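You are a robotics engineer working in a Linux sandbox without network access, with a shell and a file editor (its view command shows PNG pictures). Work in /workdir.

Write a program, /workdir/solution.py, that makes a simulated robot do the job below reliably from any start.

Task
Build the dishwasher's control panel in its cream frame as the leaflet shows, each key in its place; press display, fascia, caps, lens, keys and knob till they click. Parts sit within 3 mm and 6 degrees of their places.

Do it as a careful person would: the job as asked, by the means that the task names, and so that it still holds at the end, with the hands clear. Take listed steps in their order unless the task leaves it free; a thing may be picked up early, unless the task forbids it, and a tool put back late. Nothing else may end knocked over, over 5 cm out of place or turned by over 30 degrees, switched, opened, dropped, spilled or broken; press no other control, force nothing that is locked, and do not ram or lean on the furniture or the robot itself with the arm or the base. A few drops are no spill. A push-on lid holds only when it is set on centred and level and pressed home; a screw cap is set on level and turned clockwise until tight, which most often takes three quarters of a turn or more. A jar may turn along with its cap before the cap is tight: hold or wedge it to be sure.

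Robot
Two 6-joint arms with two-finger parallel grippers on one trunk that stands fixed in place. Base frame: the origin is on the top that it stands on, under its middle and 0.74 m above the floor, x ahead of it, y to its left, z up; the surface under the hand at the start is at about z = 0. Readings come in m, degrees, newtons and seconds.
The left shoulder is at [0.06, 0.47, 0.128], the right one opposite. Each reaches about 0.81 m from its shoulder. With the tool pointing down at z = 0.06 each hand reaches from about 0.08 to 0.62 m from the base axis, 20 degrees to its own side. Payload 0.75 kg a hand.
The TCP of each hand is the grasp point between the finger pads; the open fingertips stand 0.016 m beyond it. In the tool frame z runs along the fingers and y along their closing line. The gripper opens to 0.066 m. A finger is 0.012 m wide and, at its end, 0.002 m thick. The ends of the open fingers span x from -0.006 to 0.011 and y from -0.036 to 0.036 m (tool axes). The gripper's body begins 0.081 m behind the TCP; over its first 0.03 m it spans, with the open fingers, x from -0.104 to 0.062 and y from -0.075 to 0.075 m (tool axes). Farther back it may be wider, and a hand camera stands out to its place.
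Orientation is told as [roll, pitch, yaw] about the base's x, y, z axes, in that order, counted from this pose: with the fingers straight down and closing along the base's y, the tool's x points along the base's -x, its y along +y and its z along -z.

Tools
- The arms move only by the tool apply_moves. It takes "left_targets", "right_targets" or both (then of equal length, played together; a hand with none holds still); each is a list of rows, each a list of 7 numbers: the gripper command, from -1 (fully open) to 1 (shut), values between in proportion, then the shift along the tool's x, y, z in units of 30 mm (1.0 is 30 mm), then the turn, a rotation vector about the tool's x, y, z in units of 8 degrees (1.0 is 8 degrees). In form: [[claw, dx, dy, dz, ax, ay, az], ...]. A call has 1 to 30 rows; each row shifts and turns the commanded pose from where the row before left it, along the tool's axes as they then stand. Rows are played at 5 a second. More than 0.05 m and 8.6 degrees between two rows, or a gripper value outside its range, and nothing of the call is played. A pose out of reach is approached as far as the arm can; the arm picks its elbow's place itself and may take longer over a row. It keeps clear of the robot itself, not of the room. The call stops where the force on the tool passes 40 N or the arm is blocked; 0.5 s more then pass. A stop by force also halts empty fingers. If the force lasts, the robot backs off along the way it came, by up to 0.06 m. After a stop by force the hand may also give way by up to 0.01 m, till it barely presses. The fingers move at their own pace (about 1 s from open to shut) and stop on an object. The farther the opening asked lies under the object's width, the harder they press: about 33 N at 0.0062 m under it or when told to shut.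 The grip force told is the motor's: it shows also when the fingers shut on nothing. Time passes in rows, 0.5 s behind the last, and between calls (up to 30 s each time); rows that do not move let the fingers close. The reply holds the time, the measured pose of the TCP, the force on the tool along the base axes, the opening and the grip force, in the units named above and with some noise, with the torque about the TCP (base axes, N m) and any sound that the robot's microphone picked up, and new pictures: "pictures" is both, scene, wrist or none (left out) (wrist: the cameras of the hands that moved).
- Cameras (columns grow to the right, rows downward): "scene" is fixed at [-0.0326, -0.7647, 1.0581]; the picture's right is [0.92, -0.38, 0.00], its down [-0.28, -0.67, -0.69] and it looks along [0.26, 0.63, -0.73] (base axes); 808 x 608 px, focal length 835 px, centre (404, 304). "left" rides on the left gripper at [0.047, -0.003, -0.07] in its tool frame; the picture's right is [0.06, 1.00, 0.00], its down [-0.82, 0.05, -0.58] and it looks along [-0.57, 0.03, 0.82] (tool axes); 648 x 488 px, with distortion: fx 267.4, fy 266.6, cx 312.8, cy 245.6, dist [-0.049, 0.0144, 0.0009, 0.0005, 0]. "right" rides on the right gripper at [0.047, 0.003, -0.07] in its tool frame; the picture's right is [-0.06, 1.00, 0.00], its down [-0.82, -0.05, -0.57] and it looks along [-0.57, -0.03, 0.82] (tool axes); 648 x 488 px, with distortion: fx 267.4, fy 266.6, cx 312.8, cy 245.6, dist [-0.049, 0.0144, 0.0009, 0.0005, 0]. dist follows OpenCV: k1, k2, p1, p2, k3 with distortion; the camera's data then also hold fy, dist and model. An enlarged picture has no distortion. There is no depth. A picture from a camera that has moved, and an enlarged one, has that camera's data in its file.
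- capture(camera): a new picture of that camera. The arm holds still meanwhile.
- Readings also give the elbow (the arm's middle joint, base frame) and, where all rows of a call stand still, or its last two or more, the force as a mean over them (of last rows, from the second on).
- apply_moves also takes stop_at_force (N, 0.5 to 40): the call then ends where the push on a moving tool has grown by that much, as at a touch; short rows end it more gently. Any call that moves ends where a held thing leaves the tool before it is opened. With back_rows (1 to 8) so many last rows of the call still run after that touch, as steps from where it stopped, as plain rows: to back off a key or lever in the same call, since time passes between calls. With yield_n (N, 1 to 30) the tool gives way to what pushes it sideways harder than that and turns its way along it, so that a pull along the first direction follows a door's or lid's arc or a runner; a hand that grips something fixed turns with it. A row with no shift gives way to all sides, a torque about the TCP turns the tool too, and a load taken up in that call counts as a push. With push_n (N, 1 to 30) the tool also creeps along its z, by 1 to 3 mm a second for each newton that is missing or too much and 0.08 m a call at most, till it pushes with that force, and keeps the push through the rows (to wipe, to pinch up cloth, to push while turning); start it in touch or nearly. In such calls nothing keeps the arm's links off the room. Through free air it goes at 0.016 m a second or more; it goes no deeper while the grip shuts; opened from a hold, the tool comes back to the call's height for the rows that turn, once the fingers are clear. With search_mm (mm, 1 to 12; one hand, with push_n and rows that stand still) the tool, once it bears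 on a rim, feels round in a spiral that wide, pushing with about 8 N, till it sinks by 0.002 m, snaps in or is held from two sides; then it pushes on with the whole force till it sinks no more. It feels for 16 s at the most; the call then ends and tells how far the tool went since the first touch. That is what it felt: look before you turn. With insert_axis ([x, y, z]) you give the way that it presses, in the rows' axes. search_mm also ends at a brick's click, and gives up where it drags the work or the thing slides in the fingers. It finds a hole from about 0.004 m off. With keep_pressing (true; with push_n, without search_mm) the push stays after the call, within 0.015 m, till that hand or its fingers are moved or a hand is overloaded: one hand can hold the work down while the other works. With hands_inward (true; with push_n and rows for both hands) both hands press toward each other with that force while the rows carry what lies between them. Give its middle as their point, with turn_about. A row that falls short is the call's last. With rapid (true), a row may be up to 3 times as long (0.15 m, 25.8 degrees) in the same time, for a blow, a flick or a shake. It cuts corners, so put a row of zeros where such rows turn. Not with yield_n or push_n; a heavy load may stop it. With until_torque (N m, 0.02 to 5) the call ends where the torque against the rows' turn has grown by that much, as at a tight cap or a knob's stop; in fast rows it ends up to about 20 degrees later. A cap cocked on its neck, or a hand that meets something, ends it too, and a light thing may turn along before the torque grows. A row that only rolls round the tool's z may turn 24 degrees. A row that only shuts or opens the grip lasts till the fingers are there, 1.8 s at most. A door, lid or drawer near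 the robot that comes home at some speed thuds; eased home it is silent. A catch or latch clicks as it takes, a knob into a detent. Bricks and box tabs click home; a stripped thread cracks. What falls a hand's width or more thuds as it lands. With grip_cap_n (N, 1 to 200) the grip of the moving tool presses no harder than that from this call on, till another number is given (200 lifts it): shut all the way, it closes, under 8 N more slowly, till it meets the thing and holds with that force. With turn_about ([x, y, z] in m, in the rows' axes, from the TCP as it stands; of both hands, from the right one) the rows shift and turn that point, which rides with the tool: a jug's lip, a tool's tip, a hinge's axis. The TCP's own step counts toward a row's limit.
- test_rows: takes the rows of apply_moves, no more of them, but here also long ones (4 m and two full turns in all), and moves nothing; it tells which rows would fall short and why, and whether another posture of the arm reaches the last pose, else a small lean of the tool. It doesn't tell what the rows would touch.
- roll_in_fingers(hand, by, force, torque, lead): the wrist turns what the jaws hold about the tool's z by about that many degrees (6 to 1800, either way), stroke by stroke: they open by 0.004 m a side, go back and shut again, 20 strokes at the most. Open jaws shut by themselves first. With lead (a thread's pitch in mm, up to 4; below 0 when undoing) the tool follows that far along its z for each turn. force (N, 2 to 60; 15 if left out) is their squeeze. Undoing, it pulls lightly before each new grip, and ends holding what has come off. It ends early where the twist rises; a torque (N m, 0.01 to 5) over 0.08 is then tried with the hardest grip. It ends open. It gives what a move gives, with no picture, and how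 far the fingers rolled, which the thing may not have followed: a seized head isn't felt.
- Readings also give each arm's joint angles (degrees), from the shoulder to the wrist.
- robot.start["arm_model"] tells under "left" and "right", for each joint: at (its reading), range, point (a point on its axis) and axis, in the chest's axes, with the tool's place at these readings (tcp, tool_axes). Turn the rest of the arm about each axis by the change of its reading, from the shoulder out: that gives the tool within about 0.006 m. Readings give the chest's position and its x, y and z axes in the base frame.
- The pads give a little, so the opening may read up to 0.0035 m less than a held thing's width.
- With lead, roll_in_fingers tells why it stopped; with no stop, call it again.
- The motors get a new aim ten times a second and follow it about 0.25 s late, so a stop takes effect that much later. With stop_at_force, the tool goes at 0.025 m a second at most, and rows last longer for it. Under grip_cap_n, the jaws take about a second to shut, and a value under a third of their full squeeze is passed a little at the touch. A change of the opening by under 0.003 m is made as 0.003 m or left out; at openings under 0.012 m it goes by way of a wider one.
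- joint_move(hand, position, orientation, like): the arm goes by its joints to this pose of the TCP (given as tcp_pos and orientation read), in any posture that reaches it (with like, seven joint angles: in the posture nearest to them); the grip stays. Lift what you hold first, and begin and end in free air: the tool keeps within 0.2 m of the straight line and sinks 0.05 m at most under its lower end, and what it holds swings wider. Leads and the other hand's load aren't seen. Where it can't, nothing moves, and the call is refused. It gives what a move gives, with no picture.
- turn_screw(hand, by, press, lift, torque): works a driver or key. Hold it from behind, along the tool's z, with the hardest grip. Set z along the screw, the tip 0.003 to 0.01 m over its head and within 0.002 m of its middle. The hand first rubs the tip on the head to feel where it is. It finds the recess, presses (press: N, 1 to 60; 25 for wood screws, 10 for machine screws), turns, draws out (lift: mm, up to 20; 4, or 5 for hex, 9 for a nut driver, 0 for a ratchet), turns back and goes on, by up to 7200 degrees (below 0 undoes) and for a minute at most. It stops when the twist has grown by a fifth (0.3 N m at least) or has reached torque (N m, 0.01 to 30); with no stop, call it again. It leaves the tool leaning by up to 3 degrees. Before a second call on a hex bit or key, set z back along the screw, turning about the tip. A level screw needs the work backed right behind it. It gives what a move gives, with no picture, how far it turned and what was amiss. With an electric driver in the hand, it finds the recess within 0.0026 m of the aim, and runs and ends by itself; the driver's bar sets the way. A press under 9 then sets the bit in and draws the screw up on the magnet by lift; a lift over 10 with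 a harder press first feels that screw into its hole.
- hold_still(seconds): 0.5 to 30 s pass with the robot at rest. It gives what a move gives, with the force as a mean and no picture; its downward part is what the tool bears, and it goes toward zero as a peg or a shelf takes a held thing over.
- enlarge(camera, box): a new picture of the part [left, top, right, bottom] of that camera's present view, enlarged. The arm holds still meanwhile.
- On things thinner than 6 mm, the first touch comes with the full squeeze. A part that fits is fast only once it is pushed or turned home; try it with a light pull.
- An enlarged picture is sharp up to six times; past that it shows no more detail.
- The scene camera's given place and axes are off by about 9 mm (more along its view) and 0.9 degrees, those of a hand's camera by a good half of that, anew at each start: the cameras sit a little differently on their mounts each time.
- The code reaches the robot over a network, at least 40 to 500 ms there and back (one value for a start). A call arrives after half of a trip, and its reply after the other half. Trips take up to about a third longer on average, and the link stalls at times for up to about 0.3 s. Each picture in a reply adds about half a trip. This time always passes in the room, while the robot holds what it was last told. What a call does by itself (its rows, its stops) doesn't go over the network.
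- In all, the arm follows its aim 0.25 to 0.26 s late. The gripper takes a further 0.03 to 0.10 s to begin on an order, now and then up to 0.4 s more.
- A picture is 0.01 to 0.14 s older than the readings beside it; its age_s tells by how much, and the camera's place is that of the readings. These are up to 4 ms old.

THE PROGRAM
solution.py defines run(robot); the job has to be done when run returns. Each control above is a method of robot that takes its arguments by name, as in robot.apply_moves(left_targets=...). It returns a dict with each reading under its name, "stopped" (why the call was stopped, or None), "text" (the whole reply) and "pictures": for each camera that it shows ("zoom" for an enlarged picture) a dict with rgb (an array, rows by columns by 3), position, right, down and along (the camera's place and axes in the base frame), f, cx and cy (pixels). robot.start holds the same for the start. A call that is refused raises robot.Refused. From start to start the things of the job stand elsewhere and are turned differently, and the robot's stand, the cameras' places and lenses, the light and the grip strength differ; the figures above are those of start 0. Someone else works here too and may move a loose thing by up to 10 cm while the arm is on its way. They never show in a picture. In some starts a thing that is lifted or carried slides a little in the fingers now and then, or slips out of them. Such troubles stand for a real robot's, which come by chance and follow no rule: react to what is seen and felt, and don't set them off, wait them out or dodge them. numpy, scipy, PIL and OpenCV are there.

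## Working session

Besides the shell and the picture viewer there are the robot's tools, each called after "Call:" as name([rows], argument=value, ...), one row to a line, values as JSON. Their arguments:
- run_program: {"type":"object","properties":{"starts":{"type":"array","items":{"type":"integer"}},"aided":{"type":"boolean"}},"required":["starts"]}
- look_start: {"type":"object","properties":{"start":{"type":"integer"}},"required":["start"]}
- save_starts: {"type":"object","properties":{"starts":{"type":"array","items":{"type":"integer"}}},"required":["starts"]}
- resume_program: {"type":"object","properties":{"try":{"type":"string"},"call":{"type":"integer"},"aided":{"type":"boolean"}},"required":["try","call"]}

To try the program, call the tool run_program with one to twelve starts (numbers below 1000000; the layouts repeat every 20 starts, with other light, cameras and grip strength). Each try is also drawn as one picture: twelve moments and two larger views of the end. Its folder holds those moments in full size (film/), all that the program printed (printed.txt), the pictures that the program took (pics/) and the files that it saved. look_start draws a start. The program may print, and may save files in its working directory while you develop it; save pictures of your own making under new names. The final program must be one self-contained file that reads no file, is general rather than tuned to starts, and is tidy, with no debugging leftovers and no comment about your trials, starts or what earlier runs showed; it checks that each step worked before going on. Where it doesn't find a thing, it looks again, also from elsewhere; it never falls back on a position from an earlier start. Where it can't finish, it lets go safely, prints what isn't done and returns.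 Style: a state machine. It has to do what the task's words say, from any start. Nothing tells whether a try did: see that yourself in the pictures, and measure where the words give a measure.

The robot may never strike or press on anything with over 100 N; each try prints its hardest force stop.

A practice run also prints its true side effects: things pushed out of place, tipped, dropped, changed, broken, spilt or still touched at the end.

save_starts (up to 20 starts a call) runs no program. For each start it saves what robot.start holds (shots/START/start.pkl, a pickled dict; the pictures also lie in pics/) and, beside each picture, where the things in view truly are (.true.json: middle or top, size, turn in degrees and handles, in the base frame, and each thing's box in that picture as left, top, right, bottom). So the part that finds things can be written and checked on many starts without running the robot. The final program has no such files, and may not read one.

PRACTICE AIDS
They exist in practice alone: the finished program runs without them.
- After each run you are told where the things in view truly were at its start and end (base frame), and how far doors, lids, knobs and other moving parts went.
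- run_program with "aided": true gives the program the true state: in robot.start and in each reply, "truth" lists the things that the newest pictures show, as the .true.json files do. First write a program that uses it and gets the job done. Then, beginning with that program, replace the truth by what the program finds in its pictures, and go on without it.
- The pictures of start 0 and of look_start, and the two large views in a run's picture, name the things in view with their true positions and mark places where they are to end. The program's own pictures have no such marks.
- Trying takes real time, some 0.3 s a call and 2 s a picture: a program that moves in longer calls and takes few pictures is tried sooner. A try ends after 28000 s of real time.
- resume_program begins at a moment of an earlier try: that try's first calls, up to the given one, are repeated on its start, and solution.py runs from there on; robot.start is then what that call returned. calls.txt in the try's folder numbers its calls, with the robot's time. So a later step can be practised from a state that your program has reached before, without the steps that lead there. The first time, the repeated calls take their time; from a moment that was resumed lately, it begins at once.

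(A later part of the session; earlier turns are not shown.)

```bash
cd /workdir && cat src/a_head.py src/b_vision.py
```

```text
"""Builds the dishwasher's control panel in its frame, in the leaflet's order."""
import copy
import itertools
import math
import re
from dataclasses import dataclass

import cv2
import numpy as np
from scipy.optimize import least_squares
from scipy.spatial import cKDTree
from scipy.spatial.transform import Rotation

# ---------------------------------------------------------------- geometry
# Lengths are in millimetres, poses are 4 x 4 matrices.


def rigid(rotation=None, shift=(0, 0, 0)):
    pose = np.eye(4)
    if rotation is not None:
        pose[:3, :3] = rotation
    pose[:3, 3] = shift
    return pose


def shifted(x=0.0, y=0.0, z=0.0):
    return rigid(None, (x, y, z))


def turned(axis, degrees):
    return rigid(Rotation.from_euler(axis, degrees, degrees=True).as_matrix())


def planar(x, y, z, yaw):
    return shifted(x, y, z) @ turned('z', yaw)


def inverse(pose):
    return rigid(pose[:3, :3].T, -pose[:3, :3].T @ pose[:3, 3])


def carry(pose, points):
    return np.asarray(points, float) @ pose[:3, :3].T + pose[:3, 3]


def pose_of(twist):
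    """The pose for a shift (mm) and a rotation vector (degrees)."""
    return rigid(Rotation.from_rotvec(twist[3:], degrees=True).as_matrix(), twist[:3])


def twist_of(pose):
    return np.r_[pose[:3, 3], Rotation.from_matrix(pose[:3, :3]).as_rotvec(degrees=True)]


def ticks(span, step):
    return np.arange(-(span // step), span // step + 1) * step


def grid_of(spans, step):
    """All poses whose first twist values lie within the spans, a step apart; the middle one is nil."""
    axes = [ticks(span, size) for span, size in zip(spans, np.broadcast_to(step, len(spans)))]
    twists = np.stack(np.meshgrid(*axes, *[0] * (6 - len(spans)), indexing='ij'), -1).reshape(-1, 6)
    poses = np.tile(np.eye(4), (len(twists), 1, 1))
    poses[:, :3, :3] = Rotation.from_rotvec(twists[:, 3:], degrees=True).as_matrix()
    poses[:, :3, 3] = twists[:, :3]
    return poses


def yaw_of(pose):
    return math.degrees(math.atan2(pose[1, 0] - pose[0, 1], pose[0, 0] + pose[1, 1]))


def tilt_of(pose):
    return math.degrees(math.acos(np.clip(pose[2, 2], -1, 1)))


def at_height(pose, height):
    return shifted(z=height - pose[2, 3]) @ pose


def levelled(pose):
    return planar(*pose[:3, 3], yaw_of(pose))


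def apart(first, second):
    """How far two poses are from each other, seen from above."""
    return float(np.linalg.norm((first - second)[:2, 3]))


def wrap(angle, period=360.0):
    return (angle + period / 2) % period - period / 2


def unit(vectors):
    vectors = np.asarray(vectors, float)
    return vectors / np.maximum(np.linalg.norm(vectors, axis=-1, keepdims=True), 1e-12)


# ---------------------------------------------------------------- edge models


class Shape:
    """A rigid thing as points along its edges, and the solids that may hide them."""

    def __init__(self, spacing=1.5, fewest=1):
        self.spacing, self.fewest = spacing, fewest
        self.rows = np.zeros((0, 14))   # point, tangent, rounding, two face normals, edge number
        self.boxes, self.drums = [], []

    def _add(self, points, tangents, rounding=0.0, faces=((0, 0, 0), (0, 0, 0))):
        count = len(points)
        number = self.rows[-1, 13] + 1 if len(self.rows) else 0
        columns = [points, tangents, [rounding], faces[0], faces[1], [number]]
        rows = np.hstack([np.broadcast_to(c, (count, np.shape(c)[-1])) for c in columns])
        self.rows = np.vstack([self.rows, rows])

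    def line(self, a, b, rounding=0.0, faces=((0, 0, 0), (0, 0, 0))):
        a, b = np.array(a, float), np.array(b, float)
        length = np.linalg.norm(b - a)
        count = max(self.fewest, int(length / self.spacing - 0.637))
        steps = (np.arange(count) + 1.0) / (count + 1)
        self._add(a + steps[:, None] * (b - a), (b - a) / length, rounding, faces)

    def rectangle(self, x, y, length, width, z):
        corners = [(x + i * length / 2, y + j * width / 2, z)
                   for i, j in ((-1, -1), (1, -1), (1, 1), (-1, 1))]
        for k in range(4):
            self.line(corners[k - 1], corners[k])

    def circle(self, x, y, radius, z, side=0):
        """A level circle; with a side of 1 or -1 it shows only where its outer or inner wall does."""
        count = max(8, int(2 * math.pi * radius / self.spacing + 0.137))
        angle = np.arange(count) * 2 * math.pi / count
        outward = np.c_[np.cos(angle), np.sin(angle), np.zeros(count)]
        self._add((x, y, z) + radius * outward, np.cross((0, 0, 1), outward), 0.0, [side * outward] * 2)

    def solid(self, x, y, length, width, bottom, top):
        self.boxes.append([[x - length / 2, y - width / 2, bottom], [x + length / 2, y + width / 2, top]])

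    def drum(self, x, y, radius, bottom, top):
        self.drums.append([x, y, radius, bottom, top])

    def block(self, x, y, length, width, bottom, top, rounding=0.0):
        """A box with its twelve edges; rounded edges count only where they form the outline."""
        middle = np.array([x, y, (bottom + top) / 2])
        half = np.array([length, width, top - bottom]) / 2 - rounding
        self.boxes.append([middle - half - 0.6 * rounding, middle + half + 0.6 * rounding])
        axes = np.eye(3)
        for k in range(3):
            for i, j in ((-1, -1), (1, -1), (1, 1), (-1, 1)):
                faces = (i * axes[k - 1], j * axes[k - 2])
                centre = middle + (faces[0] + faces[1]) * half
                self.line(centre - axes[k] * half, centre + axes[k] * half, rounding, faces)

    def include(self, other, pose=np.eye(4), edges=True):
        """Takes in another shape that lies square to this one."""
        if edges:
            rows = other.rows.copy()
            rows[:, :3] = carry(pose, rows[:, :3])
            for k in (3, 7, 10):
                rows[:, k:k + 3] = rows[:, k:k + 3] @ pose[:3, :3].T
            rows[:, 13] += self.rows[-1, 13] + 1 if len(self.rows) else 0
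            self.rows = np.vstack([self.rows, rows])
        self.boxes += [np.sort(carry(pose, box), axis=0) for box in other.boxes]
        for x, y, radius, bottom, top in other.drums:
            foot = carry(pose, (x, y, bottom))
            self.drum(foot[0], foot[1], radius, foot[2], foot[2] + top - bottom)
        return self

    def hides(self, points, eye, margin=-0.06):
        """Which points a solid, grown by the margin, hides from the eye."""
        ray = eye - points
        ray[np.abs(ray) < 1e-9] = 1e-9
        hidden = np.zeros(len(points), bool)
        if self.boxes:
            boxes = np.array(self.boxes)
            low = (boxes[None, :, 0] - margin - points[:, None]) / ray[:, None]
            high = (boxes[None, :, 1] + margin - points[:, None]) / ray[:, None]
            enter = np.maximum(np.minimum(low, high).max(2), 0)
            leave = np.minimum(np.maximum(low, high).min(2), 1)
            hidden |= (enter < leave).any(1)
        for x, y, radius, bottom, top in self.drums:
            span = np.sort((np.array([bottom - margin, top + margin]) - points[:, 2:]) / ray[:, 2:], 1)
            enter, leave = np.maximum(span[:, 0], 0), np.minimum(span[:, 1], 1)
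            offset = points[:, :2] - (x, y)
            nearest = -(offset * ray[:, :2]).sum(1) / (ray[:, :2] ** 2).sum(1)
            nearest = np.clip(nearest, enter, leave)
            gap = np.linalg.norm(offset + nearest[:, None] * ray[:, :2], axis=1)
            hidden |= (enter < leave) & (gap < radius + margin)
        return hidden

    def outline(self, eye):
        """All edge points as the eye would see them, and which of them it does see."""
        points, tangents, rounding = self.rows[:, :3], self.rows[:, 3:6], self.rows[:, 6]
        first, second = self.rows[:, 7:10], self.rows[:, 10:13]
        ray = eye - points
        outward = unit(np.cross(tangents, ray))
        outward *= np.sign((outward * (first + second)).sum(1))[:, None]
        points = points + rounding[:, None] * outward
        facing = np.array([(ray * first).sum(1), (ray * second).sum(1)])
        seen = np.where(rounding == 0, facing.max(0) >= 0, facing.prod(0) < 0)
        return points, seen & ~self.hides(points, eye)


# ---------------------------------------------------------------- pictures


class Picture:
    """One picture as an ideal pinhole view, with the camera's pose as the robot reads it."""

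    def __init__(self, data):
        axes = np.array([data['right'], data['down'], data['along']], float).T
        self.pose = rigid(Rotation.from_matrix(axes).as_matrix(), 1000 * np.array(data['position']))
        self.focal = float(data['f'])
        self.centre = np.array([data['cx'], data['cy']], float) - 0.5
        rgb = np.ascontiguousarray(data['rgb'])
        if 'dist' in data:
            lens = np.array([[self.focal, 0, self.centre[0]], [0, data['fy'], self.centre[1]], [0, 0, 1]])
            ideal = lens.copy()
            ideal[1, 1] = self.focal
            rgb = cv2.undistort(rgb, lens, np.array(data['dist'], float), None, ideal)
        self.rgb = cv2.GaussianBlur(rgb.astype(np.float32), (0, 0), 0.6)
        self.size = np.array(rgb.shape[1::-1])
        self.free = np.ones(rgb.shape[:2], np.uint8)    # 0 where the fingers are in the way

    def duplicate(self):
        other = copy.copy(self)
        other.free = self.free.copy()
        return other

    def blank(self, outline):
        """Marks a polygon, given in the camera's axes, as being in the way."""
        corners = np.round(self.project(outline)).astype(np.int32)
        cv2.fillPoly(self.free, [corners], 0)
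        cv2.polylines(self.free, [corners], True, 0, 5 + int(self.focal / 90))

    def grain(self, blur):
        """The direction of the edges, as doubled angles that count by their clearness, and where it is known."""
        across, down = (cv2.Sobel(self.rgb, cv2.CV_32F, *order) / 8 for order in ((1, 0), (0, 1)))
        terms = [(across * across).sum(2), (down * down).sum(2), (across * down).sum(2)]
        xx, yy, xy = np.array(terms) / (terms[0] + terms[1] + 16)
        return cv2.GaussianBlur(np.dstack([xx - yy, 2 * xy, np.ones_like(xx)]) * self.free[..., None], (0, 0), blur)

    def reaches(self, doubt):
        """Shrinking search widths (pixels) for edges that may be some millimetres off at the fingertips."""
        return [max(3, round(share * doubt * self.focal / 100)) for share in (1, 0.5, 0.25, 0.12)]

    def project(self, points):
        """Pixels of points that are given in the camera's axes."""
        return self.centre + self.focal * points[..., :2] / np.maximum(points[..., 2:], 1.0)

    def shows(self, pixels, border=4):
        inside = ((pixels >= border) & (pixels <= self.size - 1 - border)).all(-1)
        index = np.clip(np.round(pixels), 0, self.size - 1).astype(int)
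        return inside & (self.free[index[..., 1], index[..., 0]] > 0)

    def colours(self, pixels):
        pixels = np.asarray(pixels, np.float32)
        return cv2.remap(self.rgb, pixels, None, cv2.INTER_LINEAR, borderMode=cv2.BORDER_REPLICATE)

    def contrast(self, pixels, normals, reach):
        """The colour gradient across each edge point, from -reach to reach pixels."""
        across = np.arange(-reach - 2, reach + 3)[None, :, None] * normals[:, None]
        along = normals[:, None, ::-1] * (1, -1)
        profile = sum(self.colours(pixels[:, None] + across + k * along) for k in (-3, -1.5, 0, 1.5, 3)) / 5
        return np.linalg.norm(profile[:, 2:] - profile[:, :-2], axis=2) / 2


class Trace:
    """The visible edge points of a shape in one picture, and the picture's edges near them."""

    def __init__(self, picture, shape, pose, reach, blockers=()):
        self.picture = picture
        view = inverse(picture.pose) @ pose
        eye = inverse(view)[:3, 3]
        points, seen = shape.outline(eye)
        ahead = carry(view, points)
        pixels = picture.project(ahead)
        seen &= (ahead[:, 2] > 20) & picture.shows(pixels)
        for other, other_pose in blockers:
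            into = inverse(other_pose) @ pose
            seen[seen] = ~other.hides(carry(into, points[seen]), carry(into, eye), 0.7)
        along = picture.project(carry(view, points + 0.1 * shape.rows[:, 3:6])) - pixels
        seen &= np.linalg.norm(along, axis=1) > 0.025 * picture.focal / np.maximum(ahead[:, 2], 1)
        normals = unit(along)[:, ::-1] * (1, -1)
        index = np.flatnonzero(seen)
        index = index[~self._crowded(pixels[index], normals[index], shape.rows[index, 13])]
        self.points, self.edges = points[index], shape.rows[index, 13]
        self.pixels, self.normals = pixels[index], normals[index]
        self.offsets = self.strengths = np.zeros((len(index), 1))
        if len(index):
            self._search(reach)

    @staticmethod
    def _crowded(pixels, normals, edges):
        """Points whose edge runs too close to another one to be told from it."""
        crowded = np.zeros(len(pixels), bool)
        if len(pixels) > 1:
            a, b = cKDTree(pixels).query_pairs(7.0, output_type='ndarray').T
            parallel = np.abs((normals[a] * normals[b]).sum(1)) > 0.9
            close = np.abs(((pixels[a] - pixels[b]) * normals[a]).sum(1)) < 2.2
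            clash = parallel & close & (edges[a] != edges[b])
            crowded[a[clash]] = crowded[b[clash]] = True
        return crowded

    def _search(self, reach):
        gradient = self.picture.contrast(self.pixels, self.normals, reach)
        left, middle, right = gradient[:, :-2], gradient[:, 1:-1], gradient[:, 2:]
        peak = (middle >= left) & (middle > right) & (middle > 1.5)
        self.strengths = np.where(peak, middle, 0)
        bend = np.minimum(left - 2 * middle + right, -1e-6)
        self.offsets = np.arange(-reach, reach + 1) + np.clip(0.5 * (left - right) / bend, -0.5, 0.5)

    def misses(self, pose, spread):
        """Each point's distance (pixels) from its likeliest picture edge, its weight and its slopes."""
        view = inverse(self.picture.pose) @ pose
        ahead = carry(view, self.points)
        moved = ((self.picture.project(ahead) - self.pixels) * self.normals).sum(1)
        gaps = moved[:, None] - self.offsets
        merit = np.sqrt(self.strengths) * np.exp(-0.5 * np.minimum((gaps / (1.5 * spread)) ** 2, 50))
        rows, best = np.arange(len(gaps)), merit.argmax(1)
        miss, strength = gaps[rows, best], self.strengths[rows, best]
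        weight = np.minimum(strength / 6, 1) * np.maximum(1 - (miss / (3 * spread)) ** 2, 0) ** 2
        push = np.c_[self.normals, -(self.normals * ahead[:, :2]).sum(1) / ahead[:, 2]]
        push = (push * self.picture.focal / ahead[:, 2:]) @ view[:3, :3]
        return miss, weight, np.c_[push, np.radians(np.cross(self.points, push))]

    def evidence(self, pose, spread):
        """The normal equations for the pose, allowing that each edge as a whole is a little off."""
        miss, weight, slopes = self.misses(pose, spread)
        terms, weight = np.c_[slopes, miss], weight / max(spread, 1.5) ** 2
        on_edge = (self.edges == np.unique(self.edges)[:, None]) * weight
        sums, totals = on_edge @ terms, on_edge.sum(1)
        bias = 0.25 ** 2 + 0.08 ** 2 * (on_edge @ np.square(slopes[:, :3]).sum(1)) / np.maximum(totals, 1e-9)
        return (terms.T * weight) @ terms - (sums.T / (1 / bias + totals)) @ sums

    def hits(self, pose):
        """How clearly, from 0 to 1, each point lies on an edge of the picture."""
        tolerance = max(1.0, self.picture.focal / 500)
        miss, weight, _ = self.misses(pose, 0.6 * tolerance)
        return weight * (weight > 0.1) * (np.abs(miss) < tolerance)


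def edge_merits(picture, grain, shape, poses):
    """How well a shape's edges lie on the picture's, for many poses that look much like the middle one."""
    trace = Trace(picture, shape, poses[len(poses) // 2], 1)
    if not len(trace.points):
        return np.zeros(len(poses))
    step = max(1, round(len(trace.points) / (60 if len(poses) > 10000 else 200)))
    points, (nx, ny) = trace.points[::step].astype(np.float32), trace.normals[::step].T
    merits = []
    for views in np.array_split((inverse(picture.pose) @ poses).astype(np.float32), len(poses) // 2000 + 1):
        ahead = points @ views[:, :3, :3].transpose(0, 2, 1) + views[:, None, :3, 3]
        met = cv2.remap(grain, picture.project(ahead).astype(np.float32), None, cv2.INTER_NEAREST)
        known = np.maximum(met[..., 2].sum(1), max(0.7 * len(points), 30))
        merits.append((met[..., 0] @ (nx * nx - ny * ny) + met[..., 1] @ (2 * nx * ny)) / known)
    return np.concatenate(merits)


def likely_poses(pictures, shape, groups, blur=0.004, allowed=True):
    """The best allowed pose out of each group of poses, the likeliest first; the blur is an angle."""
    grains = [picture.grain(blur * picture.focal) for picture in pictures]
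    found = []
    for poses in groups:
        merits = allowed * sum(edge_merits(picture, grain, shape, poses) for picture, grain in zip(pictures, grains))
        found.append((merits.max(), poses[merits.argmax()].copy()))
    return [pose for _, pose in sorted(found, key=lambda pair: -pair[0])]


class Fit:
    """Lays a shape's edges on those of the pictures, held near a guess by its uncertainty."""

    def __init__(self, pictures, shape, guess, doubt, reaches=(8, 4, 3), blockers=(), start=None):
        self.pose = guess if start is None else start
        prior = np.diag(1 / np.square(doubt)) if np.ndim(doubt) == 1 else np.linalg.inv(doubt)
        for reach in reaches:
            traces = [Trace(picture, shape, self.pose, reach, blockers) for picture in pictures]
            for spread in np.maximum(reach * np.array([0.5, 0.35, 0.25, 0.18]), 0.6):
                terms = sum(trace.evidence(self.pose, spread) for trace in traces)
                information = terms[:6, :6] + prior
                pull = terms[:6, 6] + prior @ twist_of(inverse(guess) @ self.pose)
                self.pose = self.pose @ pose_of(-np.linalg.solve(information, pull))
        self.covariance = np.linalg.inv(information)
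        self.change = twist_of(inverse(guess) @ self.pose)
        self.strain = math.sqrt(self.change @ prior @ self.change)
        hits = np.concatenate([trace.hits(self.pose) for trace in traces])
        self.count, self.share = len(hits), np.count_nonzero(hits) / max(len(hits), 1)
        self.merit = (self.share + hits.sum() / max(len(hits), 1)) / 2


def best_fit(picture, shape, groups, doubt, blockers=()):
    """The best of the fits that begin at the likeliest poses."""
    starts = likely_poses([picture], shape, groups)[:3]
    fits = [Fit([picture], shape, start, doubt, picture.reaches(2), blockers) for start in starts]
    return max(fits, key=lambda fit: fit.merit)
```

```bash
cd /workdir && cat src/c_models.py src/g_finding.py; cat t23.py t24.py
```

```text
# ---------------------------------------------------------------- the kit's parts
# Each part's origin is the middle of its foot; x runs along the panel, toward the knob.

KEY_PLACES = (-119, -88, -62, -36, 70)
KEY_ROW = -9
PINS = ((-129, -17), (58, -17))
SHAFT = 110
FASCIA_TOP = 15.7


def frame_shape():
    shape = Shape(2.0)
    shape.solid(0, 0, 320, 58, 0, 3)
    for i in (-1, 1):
        for x, half in ((160, 29), (157.1, 26), (143.5, 26), (137.7, 26)):
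            shape.line((i * x, -half, 22), (i * x, half, 22))
        shape.solid(i * 158.55, 0, 2.9, 58, 0, 22)
        shape.solid(i * 140.6, 0, 5.8, 52, 0, 22)
        for rib in (35, 115):
            shape.solid(i * rib, 0, 4, 52, 0, 8)
            for side in (-2, 2):
                shape.line((i * rib + side, -26, 8), (i * rib + side, 26, 8))
        for j in (-1, 1):
            shape.solid(i * 89.15, j * 27.55, 141.7, 2.9, 0, 22)
            for a, b, y in ((18.3, 160, 29), (18.3, 137.7, 26.1), (143.5, 157.1, 26.1)):
                shape.line((i * a, j * y, 22), (i * b, j * y, 22))
            for y in (29, 26.1):
                shape.line((i * 18.3, j * y, 3), (i * 18.3, j * y, 22))
            shape.line((i * 18.3, j * 29, 22), (i * 18.3, j * 26.1, 22))
        shape.line((-18.3, i * 29, 3), (18.3, i * 29, 3))
        shape.line((-125, i * 29, 0), (125, i * 29, 0))
    return shape


def board_shape():
    shape, top = Shape(), 1.5
    shape.block(0, 0, 270, 46, 0, top)
    for x, y in PINS:
        shape.circle(x, y, 2.5, top)
    for x, y, length, width in ((-75, 13, 97.1, 10.1), (18, 2, 57.1, 23.1)):
        shape.rectangle(x, y, length, width, top + 4)
        shape.rectangle(x, y, length + 4, width + 4, top + 4)
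        for i in (-1, 1):
            shape.solid(x + i * (length / 2 + 1), y, 2, width + 4, top, top + 4)
            shape.solid(x, y + i * (width / 2 + 1), length + 4, 2, top, top + 4)
    pieces = [(x, KEY_ROW, 8, 8, 4.3) for x in KEY_PLACES] + [(SHAFT, 0, 13.7, 13.7, 7.5)]
    for x, y, length, width, height in pieces:
        shape.rectangle(x, y, length, width, top + height)
        shape.solid(x, y, length, width, top, top + height)
    posts = [(x, KEY_ROW, 1.8, 10) for x in KEY_PLACES] + [(SHAFT, 0, 3, 38.5), (88, 12, 4, 9), (90, -13, 3, 7)]
    for x, y, radius, height in posts:
        shape.drum(x, y, radius, top, top + height)
    return shape


def fascia_shape():
    """The plate is solid but for the window, through which the display shows."""
    shape, top = Shape(), FASCIA_TOP
    shape.block(0, 0, 279, 58, top - 7, top)
    shape.boxes.clear()
    for low, length, width in ((top - 9, 56, 22), (top - 7, 67, 31)):
        high = top - 7 if low < top - 7 else top
        for a, b in ((-139.5, 18 - length / 2), (18 + length / 2, 139.5)):
            shape.solid((a + b) / 2, 0, b - a, 58, low, high)
        for a, b in ((-29, 2 - width / 2), (2 + width / 2, 29)):
            shape.solid(0, (a + b) / 2, 279, b - a, low, high)
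        shape.rectangle(18, 2, length, width, high)
    for x in KEY_PLACES:
        shape.rectangle(x, KEY_ROW, 21, 15, top)
    for x in (-115, -88.4, -61.6, -35):
        shape.circle(x, 13, 1.95, top + 0.4)
    shape.circle(SHAFT, 0, 15.8, top + 4.5)
    shape.circle(SHAFT, 0, 4.85, top + 4.5)
    shape.drum(SHAFT, 0, 15.8, top, top + 4.5)
    return shape


def block_shape(length, width, bottom, top, rounding=0.0):
    shape = Shape(1.0)
    shape.block(0, 0, length, width, bottom, top, rounding)
    return shape


def guide_shape():
    """Only its short ends tell where it lies lengthwise, so they get nearly as many points as its sides."""
    shape = Shape(2.0, fewest=24)
    shape.block(0, 0, 96, 9, 0, 8)
    for x in (-40, -13.3, 13.3, 40):
        shape.drum(x, 0, 2.5, 8, 12)
    return shape


def key_shape():
    shape = block_shape(20, 14, 5, 14, 1.8)
    shape.block(0, 0, 20, 14, 1, 7, 0.01)
    shape.solid(0, 0, 20, 10.4, 1, 12.2)
    shape.solid(0, 0, 16.4, 14, 1, 12.2)
    return shape


def cap_shape():
    """Polished: its sides mirror the mat, and a gleam runs along each upper edge."""
    shape = block_shape(19.8, 57.5, 7.5, 17, 2.2)
    for i in (-1, 1):
        shape.line((i * 9.69, -26.5, 15.73), (i * 9.69, 26.5, 15.73), faces=[(i, 0, 0)] * 2)
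    return shape


def ring_shape():
    shape = Shape(1.0)
    shape.circle(0, 0, 22.7, 6.2)
    shape.circle(0, 0, 16.3, 6.2)
    return shape


def knob_shape():
    shape = Shape(1.0)
    shape.circle(0, 0, 15.9, 18)
    shape.circle(0, 0, 17.3, 16.4, side=1)
    shape.circle(0, 0, 18, 0, side=1)
    shape.drum(0, 0, 15.8, 0, 18)
    shape.drum(0, 0, 17.2, 0, 16.3)
    return shape


@dataclass(frozen=True, eq=False)
class Kind:
    name: str
    shape: Shape
    face: tuple             # length, width and height of what shows from above
    colour: str
    tips: float = 0.0       # the fingertips' height over its foot when it is held
    entry: float = 0.0      # how far over its seat it meets the rim of its hole
    period: float = 180.0   # the turn after which it is the same again; 0 if it is round
    rest: float = 0.0       # its foot's height over the mat where it is laid out
    bore: float = 0.0       # the width of the hole in its face
    press: float = 0.0      # a first force to press it home with; 0 if it does not click
    spots: tuple = ((0, 0),)    # where on its face to press or feel it
    brim: float = 0.0       # how much sooner than at its entry it may graze a neighbour

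    def corners(self, pose, margin=0.0):
        length, width, height = self.face
        signs = np.array(list(itertools.product((-1, 1), (-1, 1), (0, 1))))
        return carry(pose, signs * (length / 2 + margin, width / 2 + margin, height))

    def depths(self, x, y):
        """How far inside its face points lie."""
        length, width, _ = self.face
        if self.period:
            return np.minimum(length / 2 - np.abs(x), width / 2 - np.abs(y))
        radius = np.hypot(x, y)
        return np.minimum(width / 2 - radius, radius - self.bore / 2 if self.bore else np.inf)


FRAME = Kind('frame', frame_shape(), (320, 58, 22), 'light')
BOARD = Kind('circuit board', board_shape(), (270, 46, 1.5), 'green', -3.0, 6.0, period=360, rest=8,
             spots=((-103.5, KEY_ROW), (18, 2)))
GUIDE = Kind('light guide', guide_shape(), (96, 9, 8), 'light', 3.5, 4.0, spots=((-26.7, 0), (26.7, 0)))
DISPLAY = Kind('display', block_shape(56, 22, 1.0, 11.2), (56, 22, 11.2), 'dim', 5.5, 4.0, press=16)
FASCIA = Kind('fascia', fascia_shape(), (279, 58, FASCIA_TOP), 'grey', 8.0, 6.0, period=360, press=24,
              spots=((-25, 4),))
CAP = Kind('end cap', cap_shape(), (20, 58, 17), 'grey', 9.5, 7.0, press=16, brim=2.7)
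LENS = Kind('lens', block_shape(66, 30, 0, 9), (66, 30, 9), 'amber', 4.5, 7.0, press=16)
POWER_KEY, OPTION_KEY, START_KEY = (
    Kind(name, key_shape(), (20, 14, 14), colour, 8.0, 7.0, press=12)
    for name, colour in (('power key', 'red'), ('option key', 'light'), ('start key', 'green')))
RING = Kind('dial ring', ring_shape(), (46, 46, 6.4), 'grey', 1.5, 4.5, period=0, bore=33,
            spots=((0, 19.5), (-17, -10), (17, -10)))
KNOB = Kind('knob', knob_shape(), (36, 36, 18), 'grey', 8.0, 8.0, period=0, press=14)


def finger_corners(opening, side):
    """A finger's outline in the hand's camera, from the middle of the tips, far edge first."""
    y = opening / 2 - 0.1
    corners = [(-16, y + 3.06, -30), (-5.1, y, 0), (5.1, y, 0), (5.1, y + 1.2, 0), (9.4, y + 12.1, -23)]
    return np.array(corners) * (1, side, 1)


def finger_shape(opening):
    shape = Shape(1.0)
    for side in (-1, 1):
        corners = finger_corners(opening, side)
        for k in (0, 1, 3):
            shape.line(corners[k], corners[k + 1])
    return shape


def finger_shadow(opening, side):
    """A polygon that covers a whole finger as the hand's camera sees it."""
    corners = finger_corners(opening, side)
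    root, out = corners[1] + 3 * (corners[0] - corners[1]), (0, 300 * side, 0)
    return np.vstack([root, corners[1:], corners[-1] + out, root + out])


# ---------------------------------------------------------------- finding things on the blue mat

CELL = 2.0      # of the view from above


def mat_colour(picture):
    rgb = picture.rgb[picture.free > 0][::7] + 1
    blue = (rgb[:, 2] > 1.15 * rgb[:, 0]) & (rgb[:, 2] > rgb[:, 1]) & (rgb[:, 2] > 60)
    return np.median(rgb[blue], axis=0) if blue.sum() > 100 else np.array([110.0, 140.0, 165.0])


def colour_classes(rgb, mat):
    """Sorts colours by how they differ from the mat's, which takes out the light and the camera's cast."""
    ratio = np.log((rgb + 8) / (mat + 8))
    red, green, light = ratio[..., 0] - ratio[..., 2], ratio[..., 1] - ratio[..., 2], ratio.mean(-1)
    classes = {'blue': (red < 0.22) & (green < 0.22),
               'green': (green > red + 0.1) & (green > 0.3),
               'red': red > green + 0.75,
               'amber': (green > 0.55) & (red > green - 0.1) & (red < green + 0.75)}
    classes['grey'] = ~np.any(list(classes.values()), axis=0)
    classes['light'] = classes['grey'] & (light > -0.25)
    classes['dim'] = (classes['grey'] & ~classes['light']) | classes['amber']
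    return classes


def colours_at(picture, points):
    """The colour classes at a grid of points, and which of these the picture shows."""
    ahead = carry(inverse(picture.pose), points)
    pixels = picture.project(ahead)
    shown = picture.shows(pixels, 8) & (ahead[..., 2] > 20)
    return colour_classes(picture.colours(pixels), mat_colour(picture)), shown


def flat_grid(half_length, half_width, step, z=0.0):
    return np.stack(np.meshgrid(ticks(half_length, step), ticks(half_width, step), z), -1)[:, :, 0]


def colour_shares(picture, kind, pose):
    """How much of a part's face has its colour, and how much of a band around it."""
    length, width, height = kind.face
    points = flat_grid(length / 2 + 8, width / 2 + 8, 1.0, height)
    classes, shown = colours_at(picture, carry(pose, points))
    depths = kind.depths(points[..., 0], points[..., 1])
    zones = shown & (depths > 1), shown & (depths < -3) & (depths > -8)
    return [(classes[kind.colour] & zone).sum() / max(zone.sum(), 1) for zone in zones]


class TopView:
    """What a picture shows steeply enough, as seen from straight above, for things at one height."""

    def __init__(self, picture, height):
        eye = picture.pose[:3, 3]
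        reach = 1.3 * (eye[2] - height)
        self.points = flat_grid(reach, reach, CELL, height) + (*eye[:2], 0)
        self.classes, self.known = colours_at(picture, self.points)
        self.known &= np.linalg.norm((self.points - eye)[..., :2], axis=2) < reach
        blue = cv2.erode((self.classes['blue'] & self.known).astype(np.uint8), np.ones((3, 3)))
        self.on_mat = np.zeros_like(blue)
        if blue.any():
            cv2.fillConvexPoly(self.on_mat, cv2.convexHull(cv2.findNonZero(blue)), 1)

    def share(self, cells, stencil):
        """For each place, the share of the stencil's known cells that are among the given ones."""
        known = cv2.filter2D(self.known.astype(np.float32), -1, stencil, borderType=cv2.BORDER_CONSTANT)
        found = cv2.filter2D((cells & self.known).astype(np.float32), -1, stencil, borderType=cv2.BORDER_CONSTANT)
        return found / np.maximum(known, 1), known / stencil.sum()


def stencil(kind, yaw, margin):
    """The cells of a kind's face, grown by a margin."""
    half = math.hypot(*kind.face[:2]) / 2 + 16
    points = carry(turned('z', -yaw), flat_grid(half, half, CELL))
    return np.clip((kind.depths(points[..., 0], points[..., 1]) + margin) / CELL + 0.5, 0, 1).astype(np.float32)


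def sightings(picture, kind, barred=None):
    """Places where a patch of the kind's colour and size lies, the likeliest first, with their merits."""
    view = TopView(picture, MAT_HEIGHT + kind.rest + kind.face[2])
    coloured = view.classes[kind.colour]
    if barred is not None:
        view.known &= ~barred(view.points)
    yaws = np.arange(0, 180, 5 if kind.face[0] > 90 else 10) if kind.period else [0]
    merits = []
    for yaw in yaws:
        inside, seen = view.share(coloured, stencil(kind, yaw, -0.5))
        around, framed = view.share(coloured, stencil(kind, yaw, 8) - stencil(kind, yaw, 2))
        merits.append((inside - around) * np.clip(seen / 0.85, 0, 1) * (0.8 + 0.2 * framed) * view.on_mat)
    merit, turn = np.max(merits, axis=0), np.argmax(merits, axis=0)
    found = []
    while merit.max() > 0.35 and len(found) < 4:
        cell = np.unravel_index(merit.argmax(), merit.shape)
        x, y, _ = view.points[cell]
        found.append((float(merit[cell]), planar(x, y, MAT_HEIGHT + kind.rest, yaws[turn[cell]])))
        merit[np.linalg.norm(view.points[..., :2] - (x, y), axis=2) < 0.4 * max(kind.face[:2]) + 8] = 0
    return found
from ld import *
import time
for f in [f for a in sys.argv[1:] for f in sorted(glob.glob(f'runs/{a}*/hunt*.pkl'))]:
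    d=pickle.load(open(f,'rb')); B=Bench(d['frame']); k=d['step']; kind=STEPS[k].kind
    for st in STEPS[:k]: B.built.include(st.kind.shape,st.seat)
    holes=[B.frame@s.seat for s in STEPS[k:] if s.kind.face==kind.face]
    t0=time.time(); r=B.hunt([up(p) for p in d['pics']],kind,d['around'],holes)
    ar=carry(inverse(B.frame),d['around'][:3,3])
    T=[(carry(inverse(d['tf']),1000*np.array(t['centre'])),t['yaw']-yaw_of(d['tf']),t['tilt']) for t in d['truth'] or []]
    T=min(T,key=lambda t:np.linalg.norm(t[0][:2]-ar[:2])) if T else None
    s=lambda r:'None' if r is None else '%s y%.0f t%.0f'%(np.round(carry(inverse(B.frame)@r,(0,0,kind.face[2]/2))),yaw_of(inverse(B.frame)@r),tilt_of(r))
    print(f[5:-4],kind.name[:7],'around',np.round(ar[:2]),'true',T and '%s y%.0f t%.0f'%(np.round(T[0]),T[1],T[2]),'now',s(r),'' if (r is None)==(d['found'] is None) and (r is None or apart(r,d['found'])<2) else 'WAS '+s(d['found']),'%.0fs'%(time.time()-t0))
from ld import *
import _built as S
ims=[];lab=[]
for f in sys.argv[1:]:
    d=pickle.load(open(f'runs/{f}.pkl','rb')); B=Bench(d['frame']); k=d['step']; kind=STEPS[k].kind
    for st in STEPS[:k]: B.built.include(st.kind.shape,st.seat)
    holes=[B.frame@s.seat for s in STEPS[k:] if s.kind.face==kind.face]
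    L=[]; fi=S.Fit.__init__
    def spy(s,pics,*a,**kw): fi(s,pics,*a,**kw); s.pics=pics; L.append(s)
    S.Fit.__init__=spy; r=B.hunt([up(p) for p in d['pics']],kind,d['around'],holes); S.Fit.__init__=fi
    t=min(d['truth'],key=lambda t:np.linalg.norm(1000*np.array(t['centre'][:2])-d['around'][:2,3]))
    tp=B.frame@inverse(d['tf'])@planar(1000*t['centre'][0],1000*t['centre'][1],1000*t['foot_top_z'][0],t['yaw'])
    pics=L[0].pics; g=Fit(pics,kind.shape,tp,(3,3,4,10,10,5),pics[0].reaches(2))
    print(f,'from truth',g.count,'%.2f %.2f'%(g.share,g.merit),g.change,colour_shares(pics[0],kind,g.pose))
    for q in sorted(L,key=lambda q:-q.merit*min(q.count/60,1))[:3]: print('   ',q.count,'%.2f %.2f'%(q.share,q.merit),twist_of(inverse(tp)@q.pose),colour_shares(pics[0],kind,q.pose))
    for p in pics: ims.append(draw(p,[(kind.shape,g.pose)])); lab.append(f[4:])
sheet([cv2.resize(i,None,fx=.75,fy=.75) for i in ims],labels=lab,c=4)
```

```bash
cd /workdir && cat src/d_chain.py src/e_arm.py src/f_calibration.py; cat mk.py
```

```text
# ---------------------------------------------------------------- kinematics

JOINTS = [0, 1, 3, 4, 5, 6]     # the listed joints that move
DOWN = turned('y', 180)         # the tool with its fingers straight down


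class Chain:
    """The six joints of an arm; angles are in degrees."""

    def __init__(self, model, chest):
        self.home = np.array(model['at'])[JOINTS]
        self.limits = np.array(model['range'])[JOINTS]
        self.points = carry(chest, 1000 * np.array(model['point'])[JOINTS])
        self.axes = unit(np.array(model['axis'])[JOINTS]) @ chest[:3, :3].T
        axes = Rotation.from_matrix(np.array(model['tool_axes']).T).as_matrix()
        self.tool = chest @ rigid(axes, 1000 * np.array(model['tcp']))

    def pose_and_slopes(self, angles):
        """The tool's pose, and its shift and turn for each degree of each joint."""
        turns = Rotation.from_rotvec(self.axes * (angles - self.home)[:, None], degrees=True).as_matrix()
        pose, axes, points = np.eye(4), [], []
        for turn, axis, point in zip(turns, self.axes, self.points):
            axes.append(pose[:3, :3] @ axis)
            points.append(carry(pose, point))
            pose = pose @ rigid(turn, point - turn @ point)
        pose = pose @ self.tool
        return pose, np.c_[np.radians(np.cross(axes, pose[:3, 3] - points)), axes].T

    def pose(self, angles):
        return self.pose_and_slopes(angles)[0]

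    def solve(self, goal, angles):
        """The angles for a pose, found from nearby ones; None where the arm falls short."""
        angles = np.array(angles, float)
        for _ in range(40):
            pose, slopes = self.pose_and_slopes(angles)
            turn = twist_of(goal @ inverse(pose))[3:]
            step = np.linalg.lstsq(slopes, np.r_[goal[:3, 3] - pose[:3, 3], turn], rcond=1e-5)[0]
            angles += step * min(1, 20 / max(np.abs(step).max(), 1e-9))
            if np.abs(step).max() < 1e-3:
                return angles if np.abs(goal - pose).max() < 0.1 else None
        return None


# ---------------------------------------------------------------- an arm

TIPS = shifted(3.6, 0, 16.0)    # the middle of the fingertips, from the TCP
WIDE_OPEN = 66.0
MAT_HEIGHT = 22.0
TRAVEL = MAT_HEIGHT + 72        # the height at which empty fingertips clear everything
ROW_UNITS = np.array([30, 30, 30, 8, 8, 8])
STIFFNESS = np.array([80, 270, 250, 55, 90, 30])    # of the joints, in N m a radian


class Trouble(Exception):
    """Something has not worked; the remedy is the state to go on with."""

    def __init__(self, reason, remedy='recover'):
        super().__init__(reason)
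        self.remedy = remedy


def hand(x, y, z, heading, lean=0.0):
    """Fingertips that point down, leaning toward the heading; the camera is behind them."""
    return planar(x, y, z, heading) @ turned('y', -lean) @ DOWN


def claw_for(opening):
    return float(np.clip(1 - 2 * opening / WIDE_OPEN, -1, 1))


class Arm:
    """An arm with its camera. Its poses are those of the fingertips, with the readings' errors taken out."""

    def __init__(self, robot, side):
        self.robot, self.side = robot, side
        start = robot.start
        chest = rigid(np.array(start['chest axes']).T, 1000 * np.array(start['chest position']))
        self.chain = Chain(start['arm_model'][side], chest)
        self.angles = self.chain.home
        self._read(start)
        self.aim = self.told        # the commanded pose, less the arm's droop
        self.claw = -1.0
        self.friction = np.array([0.08, 0.62, 0.3, 0.08, 0.06, 0.05])    # how far each joint trails its aim
        self.heading = np.zeros(6)  # which way each joint went last
        self.clicked = False
        data = start['pictures'][side]
        self.lens = data['f'], np.array([data['cx'], data['cy']]), np.array(data['rgb'].shape[1::-1])
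        self.shoulder = self.chain.points[1]
        self.told_mount = inverse(self.told) @ Picture(start['pictures'][side]).pose
        self.set_errors(np.zeros(15))

    def set_errors(self, errors):
        """Takes the errors of the arm's foot (4 values), its joints (5) and the camera's mount (6)."""
        self.errors = errors
        self.foot = planar(*errors[:4])
        self.offsets = np.r_[0, errors[4:9]]
        self.mount = inverse(TIPS) @ self.told_mount @ pose_of(errors[9:])

    def pose_at(self, angles):
        return self.foot @ self.chain.pose(angles + self.offsets) @ TIPS

    @property
    def pose(self):
        return self.pose_at(self.angles)

    def angles_for(self, pose, near=None):
        """The joint readings that put the fingertips at a pose; None where it is out of reach."""
        goal = inverse(self.foot) @ pose @ inverse(TIPS)
        if near is None:
            near = self.chain.home.copy()
            home, slopes = self.chain.pose_and_slopes(near)
            near[5] += yaw_of(inverse(home) @ goal) * (slopes[3:, 5] @ home[:3, 2])
        angles = self.chain.solve(goal, near)
        if angles is None:
            return None
        angles = angles - self.offsets
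        angles[5] = wrap(angles[5])
        low, high = self.chain.limits.T
        return angles if ((angles > low + 2) & (angles < high - 2)).all() else None

    def reaches(self, pose, bend=40):
        """Whether a pose can be had with the elbow still well bent."""
        angles = self.angles_for(pose)
        return angles is not None and angles[2] > bend

    def drawn_in(self, pose):
        """A pose to look from, moved toward the shoulder till it is within reach."""
        for _ in range(40):
            if self.reaches(pose):
                break
            pose = shifted(*10 * unit((self.shoulder - pose[:3, 3])[:2])) @ pose
        return pose

    # ---- calls

    def _read(self, reply):
        turn = Rotation.from_euler('xyz', reply[self.side + '_orientation'], degrees=True).as_matrix()
        self.told = rigid(turn, 1000 * np.array(reply[self.side + '_tcp_pos'])) @ DOWN
        listed = np.array(reply[self.side + '_joint angles'])[JOINTS]
        angles = self.chain.solve(self.told, listed)
        self.angles = listed if angles is None else angles
        self.opening = 1000 * reply[self.side + '_opening']
        self.force = np.array(reply[self.side + '_force'])
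        self.stopped = reply['stopped']

    def _call(self, control, **arguments):
        try:
            reply = getattr(self.robot, control)(**arguments)
        except self.robot.Refused as refusal:
            self.aim = self.told
            raise Trouble(f'a call was refused ({refusal})') from None
        self.clicked |= bool(re.search('heard:.*(snap|click)', reply['text']))
        return reply

    def play(self, aims):
        """Commands the TCP through poses; tells whether it was stopped on the way."""
        rows = []
        for aim in aims:
            twist = twist_of(inverse(self.aim) @ aim)
            count = int(max(np.linalg.norm(twist[:3]) / 49, np.linalg.norm(twist[3:]) / 8.5)) + 1
            part = pose_of(twist / count)
            for step in [part] * (count - 1) + [inverse(np.linalg.matrix_power(part, count - 1)) @ pose_of(twist)]:
                rows.append([self.claw] + (twist_of(step) / ROW_UNITS).tolist())
            self.aim = aim
        for first in range(0, len(rows), 30):
            self._read(self._call('apply_moves', **{self.side + '_targets': rows[first:first + 30]}))
            if self.stopped:
                self.aim = self.told
                return True
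        return False

    # ---- moves

    def _way(self, start, angles, goal, pace):
        """Joint angles along a straight way."""
        end = self.angles_for(goal)
        if end is None:
            raise Trouble(f'the {self.side} hand cannot reach {np.round(goal[:3, 3])}')
        shift = goal[:3, 3] - start[:3, 3]
        swing = np.linalg.norm(self.chain.pose_and_slopes(angles)[1][3:] @ (end - angles))
        count = int(max(np.linalg.norm(shift) / pace, swing / 7.5)) + 1
        way = []
        for share in np.arange(1, count) / count:
            near = angles + share * (end - angles)
            between = self.angles_for(rigid(self.pose_at(near)[:3, :3], start[:3, 3] + share * shift), near)
            way.append(near if between is None else between)
        return way + [end]

    def _led(self, way):
        """Aims that lead each joint along a way by its friction, and leave them slack at the end."""
        aims, self.heading = [], np.zeros(6)
        for before, angles in zip(way, way[1:] + way[-1:]):
            self.heading = np.where(np.abs(angles - before) > 0.03, np.sign(angles - before), self.heading)
            aims.append(angles + self.heading * self.friction)
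        return aims + way[-1:]

    def _bend(self, angles):
        """How far each joint's aim must lie beyond it for the fingertips to push down with a newton."""
        pose, slopes = self.chain.pose_and_slopes(angles)
        rise = slopes[2] + np.cross(np.radians(slopes[3:].T), (pose @ TIPS - pose)[:3, 3])[:, 2]
        return -np.degrees(np.degrees(rise) / 1000 / STIFFNESS)

    def move(self, *goals, pace=40.0, touching=False):
        """Goes straight from pose to pose. In free air, it then notes how far the arm droops."""
        start, way = self.pose, [self.angles]
        for goal in goals:
            way += self._way(start, way[-1], goal, pace)
            way.append(way[-1])
            start = goal
        if self.play([self.chain.pose(angles) for angles in self._led(way)]):
            raise Trouble(self.stopped.split(';')[0])
        if touching:
            return
        x, y, z = (self.told - self.aim)[:3, 3]
        if math.hypot(x, y, max(z, 0)) > 22:
            self.play([self.told])
            raise Trouble('something is in the way of the hand')
        self.aim = self.told

    def travel(self, goal, opening=WIDE_OPEN):
        """Takes the empty hand to a pose by a way that clears everything; the fingers move only up there."""
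        for margin in 10, 16, 16:
            if self.pose[2, 3] < TRAVEL - margin:
                self.move(self.drawn_in(at_height(self.pose, TRAVEL)))
        self.claw = claw_for(opening)
        above = [self.drawn_in(at_height(goal, TRAVEL))] if goal[2, 3] < TRAVEL - 3 else []
        self.move(*above, goal)

    def look_from(self, pose):
        self.travel(self.drawn_in(pose))
        return self.capture()

    def park(self):
        x, y, _ = self.shoulder
        self.travel(hand(x + 240, y, 200, 0))

    def settle(self, goal, across=0.6, turn=0.3, height=1.5, tries=6):
        """Repeats a small move in free air till the readings are close; learns the friction meanwhile."""
        borne, angles, short = self.force[2], self.angles_for(goal), 0
        for _ in range(tries):
            miss = twist_of(inverse(rigid(None, goal[:3, 3])) @ self.pose @ inverse(rigid(goal[:3, :3])))
            close = np.hypot(*miss[:2]) < across and abs(miss[2]) < height and abs(miss[5]) < turn
            if close or self.force[2] > borne + 8 or short > 12:
                break
            before = self.heading
            self.move(goal)
            short += (self.pose - goal)[2, 3]
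            overshoot = (self.angles - angles) * self.heading * (before * self.heading < 0)
            self.friction = np.maximum(self.friction - np.clip(0.05 * overshoot, -0.02, 0.02), 0)

    def push(self, pose, forces):
        """Bears straight down at a pose with one force after the other; tells whether it was stopped."""
        angles = self.angles_for(pose, self.angles)
        if angles is None:
            raise Trouble(f'the {self.side} hand cannot reach the place to press')
        return self.play([self.chain.pose(angles + force * self._bend(angles)) for force in forces])

    def rub(self, pose, radius, force):
        """Bears down lightly and circles round a pose, wider and then narrower again."""
        turns = np.linspace(0, 1, 25)[1:]
        circle = radius * np.minimum(2.5 * turns, 1) * np.minimum(6 - 6 * turns, 1) * np.exp(6j * np.pi * turns)
        way = [self.angles_for(shifted(c.real, c.imag) @ pose, self.angles) for c in circle]
        way = [self.angles] + [angles for angles in way if angles is not None]
        if self.play([self.chain.pose(angles + force * self._bend(self.angles)) for angles in self._led(way)]):
            raise Trouble(self.stopped.split(';')[0])

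    def grip(self, opening):
        """Stops pushing on anything, and sets the fingers."""
        if np.abs(self.told - self.aim).max() > 0.5:
            self.play([self.told])
        self.claw = claw_for(opening)
        self.play([self.aim] * 2)

    def release(self):
        """Lets go of whatever the fingers may have shut on."""
        if self.claw == 1 and self.opening > 2:
            self.grip(self.opening + 5)

    # ---- pictures

    def placed(self, data):
        picture = Picture(data)
        picture.pose = self.pose @ self.mount
        view = inverse(self.mount)
        for side in (-1, 1):
            picture.blank(clip_ahead(carry(view, finger_shadow(self.opening, side))))
        return picture

    def capture(self):
        return self.placed(self._call('capture', camera=self.side)['pictures'][self.side])

    def enlarge(self, points):
        """An enlarged picture of the region round some points."""
        focal, centre, size = self.lens
        ahead = carry(inverse(self.pose @ self.mount), points)
        pixels = centre + focal * ahead[:, :2] / np.maximum(ahead[:, 2:], 10)
        low, high = np.clip([pixels.min(0), pixels.max(0)], 0, size)
        half = size / 2 * np.clip(((high - low) / size).max(), 0.25, 1)
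        middle = np.clip((low + high) / 2, half, size - half)
        box = np.r_[middle - half, middle + half].astype(int).tolist()
        return self.placed(self._call('enlarge', camera=self.side, box=box)['pictures']['zoom'])


def clip_ahead(polygon, near=5.0):
    """The part of a polygon that lies in front of the camera."""
    kept = []
    for a, b in zip(np.roll(polygon, 1, 0), polygon):
        if (a[2] > near) != (b[2] > near):
            kept.append(a + (b - a) * (near - a[2]) / (b[2] - a[2]))
        if b[2] > near:
            kept.append(b)
    return np.array(kept)


# ---------------------------------------------------------------- calibration

ERROR_SIZES = np.array([25, 25, 4, 4] + [2.5] * 5 + [6] * 3 + [1] * 3)


def whitener(covariance):
    return np.linalg.inv(np.linalg.cholesky(covariance))


def fit_frame(picture, guess):
    """Finds the frame in a picture whose camera may be some centimetres and degrees off; None if it fails."""
    swings = picture.pose @ grid_of((0, 0, 0, 5, 5, 6), (1, 1, 1, 0.5, 0.5, 1)) @ inverse(picture.pose)
    best = None
    for across, along in itertools.product((0, 30, -30), (0, 25, -25, 50, -50, 75, -75)):
        start = guess @ shifted(along, across)
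        rough, = likely_poses([picture], FRAME.shape, [swings @ start], 0.0075)
        for lift in 0, -10, 10:
            fit = Fit([picture], FRAME.shape, rough @ shifted(z=lift), (10, 10, 10, 4, 4, 4), (8, 6, 4, 3))
            if fit.count > 250 and fit.share > (best.share if best else 0.88):
                best = fit
        if best and best.share > 0.92:
            break
    return best


def pins_shown(picture, pose):
    """How orange the picture is where the frame's pins would stand."""
    pixels = picture.project(carry(inverse(picture.pose) @ pose, [(x, y, 12) for x, y in PINS]))
    rgb = picture.colours(pixels[:, None] + np.array(list(itertools.product(range(-2, 3), repeat=2)))) + 8
    return float(((rgb[..., 0] > 2 * rgb[..., 2]).mean(1) * picture.shows(pixels)).sum())


class Calibration:
    """Finds an arm's errors from views of the frame and of its own fingertips."""

    def __init__(self, arm, frame):
        self.arm, self.frame = arm, frame
        self.views, self.pictures, self.tips = [], [], None
        self.pins = 0.0     # above zero if the frame faces the way it was taken to

    def add(self, picture):
        """Takes in a picture from the present pose; tells whether the frame was found in it."""
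        arm = self.arm
        self._measure_tips(picture)
        fit = fit_frame(picture, self.frame)
        if fit is None:
            return False
        self.pins += pins_shown(picture, fit.pose) - pins_shown(picture, fit.pose @ turned('z', 180))
        floor = np.diag(np.square([0.4, 0.4, 0.4, 0.15, 0.1, 0.1]))
        self.views.append((arm.angles, inverse(picture.pose) @ fit.pose, whitener(fit.covariance + floor)))
        arm.set_errors(least_squares(self._misses, arm.errors, loss='soft_l1', f_scale=2, x_scale=ERROR_SIZES).x)
        return True

    def _measure_tips(self, picture):
        if self.tips is not None and len(self.pictures) >= 4:
            return
        picture = picture.duplicate()
        picture.pose, picture.free[:] = np.eye(4), 1
        self.pictures.append(picture)
        shape, told = finger_shape(WIDE_OPEN), inverse(self.arm.told_mount) @ TIPS
        rough, = likely_poses([picture], shape, [told @ grid_of((12, 12, 12), 1.2)], 0.0056)
        fit = Fit(self.pictures, shape, told, (8, 8, 8, 1, 1, 1), (5, 3, 3), start=rough)
        if fit.share > 0.6:
            self.tips = fit.pose, whitener(fit.covariance + np.diag(np.square([0.3, 0.2, 0.3, 1, 1, 0.1])))
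        else:
            self.pictures.pop()

    def _misses(self, errors):
        arm = self.arm
        arm.set_errors(errors)
        misses = [errors / ERROR_SIZES]
        for angles, seen, weights in self.views:
            misses.append(weights @ twist_of(inverse(arm.pose_at(angles) @ arm.mount @ seen) @ self.frame))
        if self.tips is not None:
            misses.append(self.tips[1] @ twist_of(inverse(arm.mount @ self.tips[0])))
        return np.concatenate(misses)
import sys,glob,base64,re
# mk.py [upto] [statefile]   |   mk.py final
code=''.join(open(f).read() for f in sorted(glob.glob('/workdir/src/*.py')))
a=sys.argv[1:]
if a[:1]!=['final']:
    job=code[code.index('class Job'):]; states=sorted(set(re.findall(r"'(\w+)'",job)+['recover'])&set(re.findall(r'    def (\w+)\(self\)',job)))
    import os; code+='\nDROPS=%s\nDROPAT=%s\nBAD=%s\n'%(os.environ.get('DROPS','()'),os.environ.get('DROPAT','(1,2,2)'),os.environ.get('BAD','{}'))
    code+=f"\nSTATES={states}\nUPTO={int(a[0]) if a else 99}\n"
    code+="RESUME=%r\nFIRST=%r\n"%((base64.b64encode(open(a[1],'rb').read()).decode(),a[1][:-4].split('_')[-1]) if len(a)>1 else ('',''))
    code+=open('/workdir/dbg.py').read(); print(states)
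open('/workdir/solution.py','w').write(code)
```

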